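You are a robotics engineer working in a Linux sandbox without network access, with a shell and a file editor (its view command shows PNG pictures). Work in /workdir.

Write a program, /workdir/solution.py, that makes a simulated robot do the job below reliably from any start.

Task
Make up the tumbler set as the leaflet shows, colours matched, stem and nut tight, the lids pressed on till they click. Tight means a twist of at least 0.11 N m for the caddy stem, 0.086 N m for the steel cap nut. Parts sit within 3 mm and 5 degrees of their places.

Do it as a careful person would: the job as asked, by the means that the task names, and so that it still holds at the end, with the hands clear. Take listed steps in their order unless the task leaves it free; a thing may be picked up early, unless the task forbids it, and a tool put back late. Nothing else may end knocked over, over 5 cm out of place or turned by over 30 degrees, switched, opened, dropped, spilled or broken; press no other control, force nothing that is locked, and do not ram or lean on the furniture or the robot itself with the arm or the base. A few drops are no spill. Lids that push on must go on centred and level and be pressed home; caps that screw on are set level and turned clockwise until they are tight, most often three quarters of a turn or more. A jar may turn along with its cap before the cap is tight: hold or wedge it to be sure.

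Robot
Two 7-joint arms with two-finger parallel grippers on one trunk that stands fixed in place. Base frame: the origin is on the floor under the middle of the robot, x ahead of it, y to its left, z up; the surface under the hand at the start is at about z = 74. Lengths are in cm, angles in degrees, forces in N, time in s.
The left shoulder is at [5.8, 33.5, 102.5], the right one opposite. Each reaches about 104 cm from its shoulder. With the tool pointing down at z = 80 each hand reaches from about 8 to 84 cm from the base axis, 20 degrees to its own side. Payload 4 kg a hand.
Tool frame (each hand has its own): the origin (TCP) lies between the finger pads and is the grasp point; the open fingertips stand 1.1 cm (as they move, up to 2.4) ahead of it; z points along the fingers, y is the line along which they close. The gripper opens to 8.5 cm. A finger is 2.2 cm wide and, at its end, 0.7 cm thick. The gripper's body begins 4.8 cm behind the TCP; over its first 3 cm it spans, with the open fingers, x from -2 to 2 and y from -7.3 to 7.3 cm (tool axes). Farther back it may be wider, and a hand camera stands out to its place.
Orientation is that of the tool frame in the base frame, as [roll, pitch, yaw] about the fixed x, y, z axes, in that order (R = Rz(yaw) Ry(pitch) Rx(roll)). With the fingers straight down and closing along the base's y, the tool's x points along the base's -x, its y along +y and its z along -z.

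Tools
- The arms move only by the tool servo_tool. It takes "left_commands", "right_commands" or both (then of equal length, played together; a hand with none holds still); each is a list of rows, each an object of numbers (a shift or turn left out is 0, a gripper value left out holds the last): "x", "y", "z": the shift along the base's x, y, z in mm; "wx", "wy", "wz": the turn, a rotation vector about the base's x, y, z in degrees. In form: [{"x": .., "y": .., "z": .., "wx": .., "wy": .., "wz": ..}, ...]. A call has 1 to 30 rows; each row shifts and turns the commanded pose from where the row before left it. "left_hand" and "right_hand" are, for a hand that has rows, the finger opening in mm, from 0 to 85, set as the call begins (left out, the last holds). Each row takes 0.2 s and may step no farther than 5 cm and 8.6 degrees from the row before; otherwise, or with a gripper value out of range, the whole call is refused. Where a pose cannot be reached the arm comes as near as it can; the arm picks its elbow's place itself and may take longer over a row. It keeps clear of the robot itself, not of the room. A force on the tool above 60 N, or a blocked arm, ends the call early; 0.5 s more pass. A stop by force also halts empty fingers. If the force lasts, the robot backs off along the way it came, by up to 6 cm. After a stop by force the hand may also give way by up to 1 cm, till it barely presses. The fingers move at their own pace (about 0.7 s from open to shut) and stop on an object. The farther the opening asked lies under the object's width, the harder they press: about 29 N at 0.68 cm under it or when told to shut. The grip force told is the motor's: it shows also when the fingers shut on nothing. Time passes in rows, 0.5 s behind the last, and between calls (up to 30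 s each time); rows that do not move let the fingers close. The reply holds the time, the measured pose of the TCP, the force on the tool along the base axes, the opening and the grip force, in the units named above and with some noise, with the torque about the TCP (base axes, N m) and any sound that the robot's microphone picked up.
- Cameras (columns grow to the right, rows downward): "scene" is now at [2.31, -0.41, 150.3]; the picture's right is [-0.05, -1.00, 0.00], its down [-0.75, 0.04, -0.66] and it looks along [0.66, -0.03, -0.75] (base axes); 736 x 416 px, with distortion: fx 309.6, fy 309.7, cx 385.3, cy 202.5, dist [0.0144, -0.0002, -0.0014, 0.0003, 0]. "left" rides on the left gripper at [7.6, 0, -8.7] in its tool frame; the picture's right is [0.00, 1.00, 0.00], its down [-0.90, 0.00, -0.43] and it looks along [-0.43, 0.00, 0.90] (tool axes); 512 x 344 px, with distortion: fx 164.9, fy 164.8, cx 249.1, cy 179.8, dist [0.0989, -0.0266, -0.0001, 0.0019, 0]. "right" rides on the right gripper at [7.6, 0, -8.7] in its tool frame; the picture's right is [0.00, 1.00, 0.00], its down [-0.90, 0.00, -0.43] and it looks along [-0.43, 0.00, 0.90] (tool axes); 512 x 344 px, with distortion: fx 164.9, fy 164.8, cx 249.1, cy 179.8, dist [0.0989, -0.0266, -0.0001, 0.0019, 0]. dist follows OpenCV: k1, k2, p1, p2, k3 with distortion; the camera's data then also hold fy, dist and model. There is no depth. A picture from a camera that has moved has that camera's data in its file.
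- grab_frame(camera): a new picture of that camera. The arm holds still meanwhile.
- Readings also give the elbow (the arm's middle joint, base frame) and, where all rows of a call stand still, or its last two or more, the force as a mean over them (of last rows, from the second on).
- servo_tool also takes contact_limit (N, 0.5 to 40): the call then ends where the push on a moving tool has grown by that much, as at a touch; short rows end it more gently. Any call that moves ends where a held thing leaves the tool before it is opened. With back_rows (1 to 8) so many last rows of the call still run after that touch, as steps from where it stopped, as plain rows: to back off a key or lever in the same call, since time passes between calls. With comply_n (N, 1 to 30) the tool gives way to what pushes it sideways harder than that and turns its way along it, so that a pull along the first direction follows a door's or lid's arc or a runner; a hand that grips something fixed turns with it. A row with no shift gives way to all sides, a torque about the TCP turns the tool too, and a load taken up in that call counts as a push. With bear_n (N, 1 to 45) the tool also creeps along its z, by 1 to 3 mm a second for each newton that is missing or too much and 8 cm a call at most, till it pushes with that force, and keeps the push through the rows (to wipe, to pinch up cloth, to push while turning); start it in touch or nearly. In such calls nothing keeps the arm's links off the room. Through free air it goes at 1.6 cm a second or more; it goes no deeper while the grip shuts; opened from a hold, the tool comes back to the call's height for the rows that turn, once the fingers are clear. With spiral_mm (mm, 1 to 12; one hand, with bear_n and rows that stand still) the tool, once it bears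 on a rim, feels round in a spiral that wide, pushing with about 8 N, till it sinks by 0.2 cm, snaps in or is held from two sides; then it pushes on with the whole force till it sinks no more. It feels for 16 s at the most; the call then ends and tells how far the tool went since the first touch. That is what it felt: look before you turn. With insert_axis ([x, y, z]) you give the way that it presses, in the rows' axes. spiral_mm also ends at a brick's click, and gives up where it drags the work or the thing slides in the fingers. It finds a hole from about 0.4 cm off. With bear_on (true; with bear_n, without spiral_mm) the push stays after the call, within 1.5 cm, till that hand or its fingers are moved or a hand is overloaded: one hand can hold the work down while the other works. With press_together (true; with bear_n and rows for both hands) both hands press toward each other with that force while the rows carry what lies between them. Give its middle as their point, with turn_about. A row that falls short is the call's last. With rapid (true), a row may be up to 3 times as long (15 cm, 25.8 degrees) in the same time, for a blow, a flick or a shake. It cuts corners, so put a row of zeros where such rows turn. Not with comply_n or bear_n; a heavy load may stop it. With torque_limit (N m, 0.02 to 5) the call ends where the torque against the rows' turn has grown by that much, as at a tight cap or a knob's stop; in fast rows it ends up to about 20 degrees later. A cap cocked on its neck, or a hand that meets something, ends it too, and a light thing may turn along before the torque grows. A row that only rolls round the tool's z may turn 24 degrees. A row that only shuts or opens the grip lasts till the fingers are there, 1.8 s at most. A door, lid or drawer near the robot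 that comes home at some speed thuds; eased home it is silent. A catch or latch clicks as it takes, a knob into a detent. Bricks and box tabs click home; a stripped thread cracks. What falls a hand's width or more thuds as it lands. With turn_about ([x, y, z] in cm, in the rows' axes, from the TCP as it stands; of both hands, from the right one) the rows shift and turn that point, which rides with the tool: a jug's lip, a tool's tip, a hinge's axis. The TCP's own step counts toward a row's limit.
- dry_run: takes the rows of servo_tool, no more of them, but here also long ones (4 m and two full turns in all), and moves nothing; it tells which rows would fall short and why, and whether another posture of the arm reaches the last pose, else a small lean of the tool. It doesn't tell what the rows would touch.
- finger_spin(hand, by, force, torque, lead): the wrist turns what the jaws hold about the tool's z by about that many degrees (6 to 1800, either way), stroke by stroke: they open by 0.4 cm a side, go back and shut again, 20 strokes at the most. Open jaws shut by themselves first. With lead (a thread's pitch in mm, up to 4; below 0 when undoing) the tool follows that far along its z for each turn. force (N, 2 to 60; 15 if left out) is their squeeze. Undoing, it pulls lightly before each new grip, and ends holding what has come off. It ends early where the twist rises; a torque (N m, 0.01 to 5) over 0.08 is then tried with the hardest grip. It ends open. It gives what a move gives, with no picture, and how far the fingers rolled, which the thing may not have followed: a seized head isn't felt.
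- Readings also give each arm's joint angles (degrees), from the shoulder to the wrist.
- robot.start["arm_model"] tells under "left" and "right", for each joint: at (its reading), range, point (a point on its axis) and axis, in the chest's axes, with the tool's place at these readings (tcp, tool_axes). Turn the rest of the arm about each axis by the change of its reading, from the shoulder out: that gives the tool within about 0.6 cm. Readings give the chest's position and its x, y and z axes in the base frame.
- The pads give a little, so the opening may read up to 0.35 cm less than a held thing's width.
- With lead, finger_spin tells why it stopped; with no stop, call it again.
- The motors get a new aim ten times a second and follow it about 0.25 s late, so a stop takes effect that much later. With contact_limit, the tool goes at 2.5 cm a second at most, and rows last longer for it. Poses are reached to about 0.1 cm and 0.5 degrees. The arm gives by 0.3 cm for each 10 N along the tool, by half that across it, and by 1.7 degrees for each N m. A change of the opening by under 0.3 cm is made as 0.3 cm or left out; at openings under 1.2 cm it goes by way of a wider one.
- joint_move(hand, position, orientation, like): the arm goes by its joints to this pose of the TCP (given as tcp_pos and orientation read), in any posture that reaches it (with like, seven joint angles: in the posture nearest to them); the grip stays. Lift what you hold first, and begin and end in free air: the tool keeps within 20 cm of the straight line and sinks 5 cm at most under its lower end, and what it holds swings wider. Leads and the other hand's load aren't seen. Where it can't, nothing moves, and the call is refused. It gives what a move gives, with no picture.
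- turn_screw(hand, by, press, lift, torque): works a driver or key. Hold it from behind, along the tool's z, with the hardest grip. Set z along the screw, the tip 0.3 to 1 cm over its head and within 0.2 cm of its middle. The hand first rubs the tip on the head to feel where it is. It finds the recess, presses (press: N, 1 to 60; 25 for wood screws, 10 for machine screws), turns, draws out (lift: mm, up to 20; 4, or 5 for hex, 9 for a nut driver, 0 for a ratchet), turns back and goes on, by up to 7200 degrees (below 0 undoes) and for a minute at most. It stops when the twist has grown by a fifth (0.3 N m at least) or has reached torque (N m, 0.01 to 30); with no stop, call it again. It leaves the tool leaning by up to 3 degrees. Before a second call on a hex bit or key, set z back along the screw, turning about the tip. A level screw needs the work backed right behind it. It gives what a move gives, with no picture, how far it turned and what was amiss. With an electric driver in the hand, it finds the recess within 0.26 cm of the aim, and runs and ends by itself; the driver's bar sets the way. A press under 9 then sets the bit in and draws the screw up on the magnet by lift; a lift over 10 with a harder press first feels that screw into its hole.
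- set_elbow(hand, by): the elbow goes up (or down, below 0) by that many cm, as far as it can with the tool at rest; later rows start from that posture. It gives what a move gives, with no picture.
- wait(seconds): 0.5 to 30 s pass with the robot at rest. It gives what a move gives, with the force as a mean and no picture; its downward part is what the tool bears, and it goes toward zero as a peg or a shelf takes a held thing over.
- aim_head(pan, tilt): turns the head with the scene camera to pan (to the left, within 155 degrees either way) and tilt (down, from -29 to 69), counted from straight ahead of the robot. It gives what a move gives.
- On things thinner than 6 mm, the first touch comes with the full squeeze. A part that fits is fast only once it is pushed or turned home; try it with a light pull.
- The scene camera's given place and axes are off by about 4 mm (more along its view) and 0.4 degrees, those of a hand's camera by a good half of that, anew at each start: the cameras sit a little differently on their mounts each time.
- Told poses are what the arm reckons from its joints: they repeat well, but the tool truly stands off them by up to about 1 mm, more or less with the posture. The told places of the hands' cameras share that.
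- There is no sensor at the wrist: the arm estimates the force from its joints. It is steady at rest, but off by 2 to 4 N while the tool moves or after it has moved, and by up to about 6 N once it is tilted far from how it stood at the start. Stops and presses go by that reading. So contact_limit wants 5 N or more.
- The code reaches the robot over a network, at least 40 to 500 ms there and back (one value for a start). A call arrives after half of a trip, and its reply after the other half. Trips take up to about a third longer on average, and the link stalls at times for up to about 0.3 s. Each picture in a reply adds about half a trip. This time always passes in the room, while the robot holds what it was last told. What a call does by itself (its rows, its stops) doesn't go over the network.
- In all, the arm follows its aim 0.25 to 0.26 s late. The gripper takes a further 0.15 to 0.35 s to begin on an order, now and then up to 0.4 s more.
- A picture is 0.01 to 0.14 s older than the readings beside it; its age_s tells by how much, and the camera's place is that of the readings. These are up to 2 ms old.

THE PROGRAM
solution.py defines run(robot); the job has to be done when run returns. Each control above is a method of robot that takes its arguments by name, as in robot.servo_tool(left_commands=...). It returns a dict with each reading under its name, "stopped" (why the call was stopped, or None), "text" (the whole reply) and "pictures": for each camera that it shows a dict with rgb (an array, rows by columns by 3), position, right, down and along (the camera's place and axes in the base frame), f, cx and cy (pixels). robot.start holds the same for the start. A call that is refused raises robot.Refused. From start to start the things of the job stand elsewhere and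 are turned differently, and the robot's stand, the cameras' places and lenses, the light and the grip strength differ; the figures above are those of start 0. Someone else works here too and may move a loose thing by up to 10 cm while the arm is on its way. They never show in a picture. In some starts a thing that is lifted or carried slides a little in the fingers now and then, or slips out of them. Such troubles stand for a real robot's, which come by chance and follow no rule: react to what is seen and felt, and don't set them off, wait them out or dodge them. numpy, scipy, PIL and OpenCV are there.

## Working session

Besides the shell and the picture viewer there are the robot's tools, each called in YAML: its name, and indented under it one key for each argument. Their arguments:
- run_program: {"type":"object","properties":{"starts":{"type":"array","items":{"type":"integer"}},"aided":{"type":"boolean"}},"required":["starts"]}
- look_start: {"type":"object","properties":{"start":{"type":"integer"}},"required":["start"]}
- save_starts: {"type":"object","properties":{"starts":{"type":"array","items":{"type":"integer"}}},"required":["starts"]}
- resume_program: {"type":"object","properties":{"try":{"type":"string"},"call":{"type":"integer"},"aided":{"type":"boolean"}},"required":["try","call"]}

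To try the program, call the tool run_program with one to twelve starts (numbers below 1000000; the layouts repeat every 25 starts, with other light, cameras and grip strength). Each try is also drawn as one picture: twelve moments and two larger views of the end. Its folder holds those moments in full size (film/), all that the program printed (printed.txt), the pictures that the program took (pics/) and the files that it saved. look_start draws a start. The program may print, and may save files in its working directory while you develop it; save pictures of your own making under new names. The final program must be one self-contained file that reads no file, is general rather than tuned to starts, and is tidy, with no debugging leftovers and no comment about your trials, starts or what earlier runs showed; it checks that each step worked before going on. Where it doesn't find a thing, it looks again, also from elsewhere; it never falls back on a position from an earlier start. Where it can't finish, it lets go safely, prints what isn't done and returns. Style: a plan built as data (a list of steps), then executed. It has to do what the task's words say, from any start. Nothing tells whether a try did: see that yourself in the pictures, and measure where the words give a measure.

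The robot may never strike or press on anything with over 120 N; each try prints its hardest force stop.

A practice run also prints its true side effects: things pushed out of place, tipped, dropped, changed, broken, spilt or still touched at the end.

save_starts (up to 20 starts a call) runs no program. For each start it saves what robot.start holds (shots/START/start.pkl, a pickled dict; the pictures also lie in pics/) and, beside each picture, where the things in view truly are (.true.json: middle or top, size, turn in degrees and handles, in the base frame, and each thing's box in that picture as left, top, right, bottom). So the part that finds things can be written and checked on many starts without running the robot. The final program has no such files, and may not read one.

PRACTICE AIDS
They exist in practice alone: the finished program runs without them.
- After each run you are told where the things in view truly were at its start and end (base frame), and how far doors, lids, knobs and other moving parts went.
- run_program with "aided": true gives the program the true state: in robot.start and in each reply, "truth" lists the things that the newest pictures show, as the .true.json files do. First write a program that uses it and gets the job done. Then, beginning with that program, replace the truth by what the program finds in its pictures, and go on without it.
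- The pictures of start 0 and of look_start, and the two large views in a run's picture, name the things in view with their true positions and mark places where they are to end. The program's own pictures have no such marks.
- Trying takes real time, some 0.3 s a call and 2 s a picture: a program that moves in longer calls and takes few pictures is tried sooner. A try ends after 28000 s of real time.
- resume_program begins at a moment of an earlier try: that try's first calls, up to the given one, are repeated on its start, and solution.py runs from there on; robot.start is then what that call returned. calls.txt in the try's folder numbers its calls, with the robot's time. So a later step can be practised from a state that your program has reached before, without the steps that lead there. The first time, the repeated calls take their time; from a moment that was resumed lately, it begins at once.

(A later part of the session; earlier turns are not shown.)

run_program:
  starts: [95,110,111,114,117,118]
  aided: true

```text
start 95: the program ran to its end; ended at 574 s after 347 calls; force stops 0; side effects: none; picture: runs/071_start95/film.png
truly, at the start (base frame, cm): tumbler caddy middle [67.1, -6.6, 75.6], turned -90.0 degrees; teal silicone boot middle [60.9, 28.5, 75.9], turned -90.0 degrees; teal tumbler middle [68.4, 20.5, 79.3], turned -90.0 degrees; steel straw middle [73.9, -21.9, 81.7], turned -94.0 degrees; orange silicone boot middle [53.4, 28.5, 75.9], turned -90.0 degrees; orange tumbler middle [76.1, 20.5, 79.3], turned -90.0 degrees; steel straw middle [73.5, -27.1, 81.7], turned -94.0 degrees; green silicone boot middle [61.6, 19.9, 75.9], turned -66.0 degrees; green tumbler middle [69.8, 29.5, 79.3], turned -144.0 degrees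; steel straw middle [73.2, -32.3, 81.7], turned -94.0 degrees; purple silicone boot middle [53.4, 17.5, 75.9], turned -90.0 degrees; purple tumbler middle [77.3, 34.6, 79.3], turned 60.0 degrees; steel straw middle [72.9, -37.5, 81.7], turned -94.0 degrees; round caddy grip middle [57.0, -37.1, 75.5], turned 14.0 degrees; teal tumbler lid middle [51.2, -27.1, 75.4], turned 174.0 degrees; orange tumbler lid middle [61.2, -21.0, 75.4], turned 43.0 degrees
truly, at the end (base frame, cm): tumbler caddy middle [57.9, -6.6, 75.6], turned -90.0 degrees; teal silicone boot middle [60.9, 28.5, 75.9], turned -90.0 degrees; teal tumbler middle [68.4, 20.5, 79.3], turned -90.0 degrees; steel straw middle [73.9, -21.9, 81.7], turned -94.0 degrees; orange silicone boot middle [53.4, 28.5, 75.9], turned -90.0 degrees; orange tumbler middle [76.1, 20.5, 79.3], turned -90.0 degrees; steel straw middle [73.5, -27.1, 81.7], turned -94.0 degrees; green silicone boot middle [61.6, 19.9, 75.9], turned -66.0 degrees; green tumbler middle [69.8, 29.5, 79.3], turned -144.0 degrees; steel straw middle [73.2, -32.3, 81.7], turned -94.0 degrees; purple silicone boot middle [53.4, 17.5, 75.9], turned -90.0 degrees; purple tumbler middle [77.3, 34.6, 79.3], turned 60.0 degrees; steel straw middle [72.9, -37.5, 81.7], turned -94.0 degrees; round caddy grip middle [57.9, -6.6, 92.0], turned 35.0 degrees; teal tumbler lid middle [51.2, -27.1, 75.4], turned 174.0 degrees; orange tumbler lid middle [61.2, -21.0, 75.4], turned 43.0 degrees
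260 set the cap nut on: the nut slipped out (on purpose)
347 nut is on

start 110: the program ran to its end; ended at 806 s after 443 calls; force stops 0; side effects: none; picture: runs/071_start110/film.png
truly, at the start (base frame, cm): tumbler caddy middle [66.1, -1.1, 75.6], turned -93.0 degrees; teal silicone boot middle [61.3, 40.4, 75.9], turned -36.0 degrees; teal tumbler middle [68.4, 25.5, 79.3], turned -90.0 degrees; steel straw middle [75.1, -18.0, 81.7], turned -90.0 degrees; orange silicone boot middle [52.1, 33.6, 75.9], turned -19.0 degrees; orange tumbler middle [83.5, 25.7, 78.7], turned -106.0 degrees; steel straw middle [75.1, -23.2, 81.7], turned -90.0 degrees; green silicone boot middle [60.9, 22.5, 75.9], turned -90.0 degrees; green tumbler middle [59.7, 31.9, 79.3], turned -167.0 degrees; steel straw middle [75.1, -28.4, 81.7], turned -90.0 degrees; purple silicone boot middle [53.4, 22.5, 75.9], turned -90.0 degrees; purple tumbler middle [69.5, 40.0, 79.3], turned -56.0 degrees; steel straw middle [75.1, -33.6, 81.7], turned -90.0 degrees; round caddy grip middle [58.3, -26.2, 75.5], turned -177.0 degrees; teal tumbler lid middle [68.8, -19.9, 75.4], turned -34.0 degrees; orange tumbler lid middle [61.2, -19.5, 75.4], turned 114.0 degrees
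truly, at the end (base frame, cm): tumbler caddy middle [58.1, 0.8, 75.6], turned -95.0 degrees; teal silicone boot middle [61.3, 40.4, 75.9], turned -36.0 degrees; teal tumbler middle [68.4, 25.5, 79.3], turned -90.0 degrees; steel straw middle [75.1, -18.0, 81.7], turned -90.0 degrees; orange silicone boot middle [52.1, 33.6, 75.9], turned -19.0 degrees; orange tumbler middle [83.5, 25.7, 78.7], turned -106.0 degrees; steel straw middle [75.1, -23.2, 81.7], turned -90.0 degrees; green silicone boot middle [60.9, 22.5, 75.9], turned -90.0 degrees; green tumbler middle [59.7, 31.9, 79.3], turned -167.0 degrees; steel straw middle [75.1, -28.4, 81.7], turned -90.0 degrees; purple silicone boot middle [53.4, 22.5, 75.9], turned -90.0 degrees; purple tumbler middle [69.5, 40.0, 79.3], turned -56.0 degrees; steel straw middle [75.1, -33.6, 81.7], turned -90.0 degrees; round caddy grip middle [58.0, 0.9, 92.0], turned -167.0 degrees; teal tumbler lid middle [68.8, -19.9, 75.4], turned -34.0 degrees; orange tumbler lid middle [61.2, -19.5, 75.4], turned 114.0 degrees
47 find the kit and draw the caddy near: the caddy's rings are not where they were seen
317 set the cap nut on: the nut slipped out (on purpose)
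443 nut is on

start 111: the program ran to its end; ended at 414 s after 264 calls; force stops 0; side effects: none; picture: runs/071_start111/film.png
truly, at the start (base frame, cm): tumbler caddy middle [67.6, 0.0, 75.6], turned -90.0 degrees; teal silicone boot middle [62.6, 30.9, 75.9], turned -78.0 degrees; teal tumbler middle [69.5, 25.2, 79.3], turned -103.0 degrees; steel straw middle [74.0, -16.8, 81.7], turned -93.0 degrees; orange silicone boot middle [53.2, 37.7, 75.9], turned 56.0 degrees; orange tumbler middle [76.1, 25.5, 79.3], turned -90.0 degrees; steel straw middle [73.7, -22.0, 81.7], turned -93.0 degrees; green silicone boot middle [60.9, 22.5, 75.9], turned -90.0 degrees; green tumbler middle [64.6, 40.0, 79.3], turned 110.0 degrees; steel straw middle [73.5, -27.2, 81.7], turned -93.0 degrees; purple silicone boot middle [53.0, 23.1, 75.9], turned -13.0 degrees; purple tumbler middle [76.1, 32.3, 79.3], turned -78.0 degrees; steel straw middle [73.2, -32.4, 81.7], turned -93.0 degrees; round caddy grip middle [66.8, -32.2, 75.5], turned -175.0 degrees; teal tumbler lid middle [56.4, -30.8, 75.4], turned 170.0 degrees; orange tumbler lid middle [64.6, -16.6, 75.4], turned 87.0 degrees
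truly, at the end (base frame, cm): tumbler caddy middle [58.1, 0.1, 75.6], turned -90.0 degrees; teal silicone boot middle [62.6, 30.9, 75.9], turned -78.0 degrees; teal tumbler middle [69.5, 25.2, 79.3], turned -103.0 degrees; steel straw middle [74.0, -16.8, 81.7], turned -93.0 degrees; orange silicone boot middle [53.2, 37.7, 75.9], turned 56.0 degrees; orange tumbler middle [76.1, 25.5, 79.3], turned -90.0 degrees; steel straw middle [73.7, -22.0, 81.7], turned -93.0 degrees; green silicone boot middle [60.9, 22.5, 75.9], turned -90.0 degrees; green tumbler middle [64.6, 40.0, 79.3], turned 110.0 degrees; steel straw middle [73.5, -27.2, 81.7], turned -93.0 degrees; purple silicone boot middle [53.0, 23.1, 75.9], turned -13.0 degrees; purple tumbler middle [76.1, 32.3, 79.3], turned -78.0 degrees; steel straw middle [73.2, -32.4, 81.7], turned -93.0 degrees; round caddy grip middle [58.1, 0.1, 92.0], turned -152.0 degrees; teal tumbler lid middle [56.4, -30.8, 75.4], turned 170.0 degrees; orange tumbler lid middle [64.6, -16.6, 75.4], turned 87.0 degrees
264 nut is on

start 114: the program ran to its end; ended at 3300 s after 1794 calls; force stops 0; side effects: tb nut is still touched; picture: runs/071_start114/film.png
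truly, at the start (base frame, cm): tumbler caddy middle [67.6, -10.0, 75.6], turned -90.0 degrees; teal silicone boot middle [60.9, 23.5, 75.9], turned -90.0 degrees; teal tumbler middle [68.4, 15.5, 79.3], turned -90.0 degrees; steel straw middle [74.9, -28.6, 81.7], turned -94.0 degrees; orange silicone boot middle [53.1, 28.7, 75.9], turned -118.0 degrees; orange tumbler middle [83.5, 15.4, 78.7], turned 101.0 degrees; steel straw middle [74.6, -33.8, 81.7], turned -94.0 degrees; green silicone boot middle [60.9, 12.5, 75.9], turned -90.0 degrees; green tumbler middle [67.1, 26.3, 79.3], turned -79.0 degrees; steel straw middle [74.2, -38.9, 81.7], turned -94.0 degrees; purple silicone boot middle [53.9, 11.7, 75.9], turned 112.0 degrees; purple tumbler middle [76.1, 26.5, 79.3], turned -90.0 degrees; steel straw middle [73.9, -44.1, 81.7], turned -94.0 degrees; round caddy grip middle [67.0, -49.3, 75.5], turned 7.0 degrees; teal tumbler lid middle [64.2, -41.1, 75.4], turned -86.0 degrees; orange tumbler lid middle [61.8, -29.2, 75.4], turned -94.0 degrees
truly, at the end (base frame, cm): tumbler caddy middle [57.8, -10.1, 75.6], turned -90.0 degrees; teal silicone boot middle [60.9, 23.5, 75.9], turned -90.0 degrees; teal tumbler middle [68.4, 15.5, 79.3], turned -90.0 degrees; steel straw middle [74.9, -28.6, 81.7], turned -94.0 degrees; orange silicone boot middle [53.1, 28.7, 75.9], turned -118.0 degrees; orange tumbler middle [83.5, 15.4, 78.7], turned 101.0 degrees; steel straw middle [74.6, -33.8, 81.7], turned -94.0 degrees; green silicone boot middle [60.9, 12.5, 75.9], turned -90.0 degrees; green tumbler middle [67.1, 26.3, 79.3], turned -79.0 degrees; steel straw middle [74.2, -38.9, 81.7], turned -94.0 degrees; purple silicone boot middle [53.9, 11.7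, 75.9], turned 112.0 degrees; purple tumbler middle [76.1, 26.5, 79.3], turned -90.0 degrees; steel straw middle [73.9, -44.1, 81.7], turned -94.0 degrees; round caddy grip middle [57.7, -10.0, 92.0], turned 51.0 degrees; teal tumbler lid middle [64.2, -41.1, 75.4], turned -86.0 degrees; orange tumbler lid middle [61.8, -29.2, 75.4], turned -94.0 degrees
289 set the cap nut on: the nut slipped out (on purpose)
592 set the cap nut on: the nut does not get into a hand
903 set the cap nut on: the nut does not get into a hand
1192 set the cap nut on: the nut does not get into a hand
1488 set the cap nut on: the nut does not get into a hand
1794 set the cap nut on: the nut does not get into a hand
1794 gave up

start 117: the program ran to its end; ended at 683 s after 341 calls; force stops 0; side effects: none; picture: runs/071_start117/film.png
truly, at the start (base frame, cm): tumbler caddy middle [65.5, -8.5, 75.6], turned -85.0 degrees; teal silicone boot middle [60.9, 33.6, 75.9], turned 11.0 degrees; teal tumbler middle [68.4, 20.5, 79.3], turned -90.0 degrees; steel straw middle [75.1, -23.0, 81.7], turned -90.0 degrees; orange silicone boot middle [52.3, 30.2, 75.9], turned -5.0 degrees; orange tumbler middle [76.1, 20.5, 79.3], turned -90.0 degrees; steel straw middle [75.1, -28.2, 81.7], turned -90.0 degrees; green silicone boot middle [60.9, 17.5, 75.9], turned -90.0 degrees; green tumbler middle [68.6, 28.5, 79.3], turned 25.0 degrees; steel straw middle [75.1, -33.4, 81.7], turned -90.0 degrees; purple silicone boot middle [52.1, 16.2, 75.9], turned -90.0 degrees; purple tumbler middle [76.1, 31.5, 79.3], turned -90.0 degrees; steel straw middle [75.1, -38.6, 81.7], turned -90.0 degrees; round caddy grip middle [64.1, -26.1, 75.5], turned 173.0 degrees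; teal tumbler lid middle [64.4, -51.0, 74.8], turned -9.0 degrees; orange tumbler lid middle [57.9, -22.6, 75.4], turned -172.0 degrees
truly, at the end (base frame, cm): tumbler caddy middle [57.9, -8.5, 75.6], turned -85.0 degrees; teal silicone boot middle [60.9, 33.6, 75.9], turned 11.0 degrees; teal tumbler middle [68.4, 20.5, 79.3], turned -90.0 degrees; steel straw middle [75.1, -23.0, 81.7], turned -90.0 degrees; orange silicone boot middle [52.3, 30.2, 75.9], turned -5.0 degrees; orange tumbler middle [76.1, 20.5, 79.3], turned -90.0 degrees; steel straw middle [75.1, -28.2, 81.7], turned -90.0 degrees; green silicone boot middle [60.9, 17.5, 75.9], turned -90.0 degrees; green tumbler middle [68.6, 28.5, 79.3], turned 25.0 degrees; steel straw middle [75.1, -33.4, 81.7], turned -90.0 degrees; purple silicone boot middle [52.1, 16.2, 75.9], turned -90.0 degrees; purple tumbler middle [76.1, 31.5, 79.3], turned -90.0 degrees; steel straw middle [75.1, -38.6, 81.7], turned -90.0 degrees; round caddy grip middle [57.8, -8.5, 92.0], turned -169.0 degrees; teal tumbler lid middle [64.4, -51.0, 74.8], turned -9.0 degrees; orange tumbler lid middle [57.9, -22.6, 75.4], turned -172.0 degrees
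263 set the cap nut on: neither hand can take the nut
277 set the cap nut on: neither hand can take the nut
293 set the cap nut on: neither hand can take the nut
309 set the cap nut on: neither hand can take the nut
325 set the cap nut on: neither hand can take the nut
341 set the cap nut on: neither hand can take the nut
341 gave up

start 118: the program ran to its end; ended at 686 s after 383 calls; force stops 0; side effects: none; picture: runs/071_start118/film.png
truly, at the start (base frame, cm): tumbler caddy middle [66.6, -1.7, 75.6], turned -96.0 degrees; teal silicone boot middle [76.3, 36.3, 75.9], turned 120.0 degrees; teal tumbler middle [68.4, 25.5, 79.3], turned -90.0 degrees; steel straw middle [75.1, -18.0, 81.7], turned -90.0 degrees; orange silicone boot middle [53.4, 33.5, 75.9], turned -90.0 degrees; orange tumbler middle [76.1, 25.5, 79.3], turned -90.0 degrees; steel straw middle [75.1, -23.2, 81.7], turned -90.0 degrees; green silicone boot middle [60.9, 22.5, 75.9], turned -90.0 degrees; green tumbler middle [67.9, 38.9, 79.3], turned -177.0 degrees; steel straw middle [75.1, -28.4, 81.7], turned -90.0 degrees; purple silicone boot middle [62.0, 29.4, 75.9], turned 10.0 degrees; purple tumbler middle [54.3, 40.8, 79.3], turned -109.0 degrees; steel straw middle [75.1, -33.6, 81.7], turned -90.0 degrees; round caddy grip middle [69.9, -40.5, 75.5], turned 169.0 degrees; teal tumbler lid middle [68.5, -30.4, 75.4], turned -112.0 degrees; orange tumbler lid middle [60.2, -19.2, 75.4], turned 134.0 degrees
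truly, at the end (base frame, cm): tumbler caddy middle [58.0, -1.6, 75.6], turned -95.0 degrees; teal silicone boot middle [76.3, 36.3, 75.9], turned 120.0 degrees; teal tumbler middle [68.4, 25.5, 79.3], turned -90.0 degrees; steel straw middle [75.1, -18.0, 81.7], turned -90.0 degrees; orange silicone boot middle [53.4, 33.5, 75.9], turned -90.0 degrees; orange tumbler middle [76.1, 25.5, 79.3], turned -90.0 degrees; steel straw middle [75.1, -23.2, 81.7], turned -90.0 degrees; green silicone boot middle [60.9, 22.5, 75.9], turned -90.0 degrees; green tumbler middle [67.9, 38.9, 79.3], turned -177.0 degrees; steel straw middle [75.2, -28.4, 81.7], turned -90.0 degrees; purple silicone boot middle [62.0, 29.4, 75.9], turned 10.0 degrees; purple tumbler middle [54.3, 40.8, 79.3], turned -109.0 degrees; steel straw middle [75.2, -33.6, 81.7], turned -90.0 degrees; round caddy grip middle [58.0, -1.6, 92.0], turned -146.0 degrees; teal tumbler lid middle [68.6, -30.4, 75.4], turned -111.0 degrees; orange tumbler lid middle [60.2, -19.3, 75.4], turned 134.0 degrees
255 set the cap nut on: the nut slipped out (on purpose)
336 set the cap nut on: the jaws missed the nut
383 nut is on
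```

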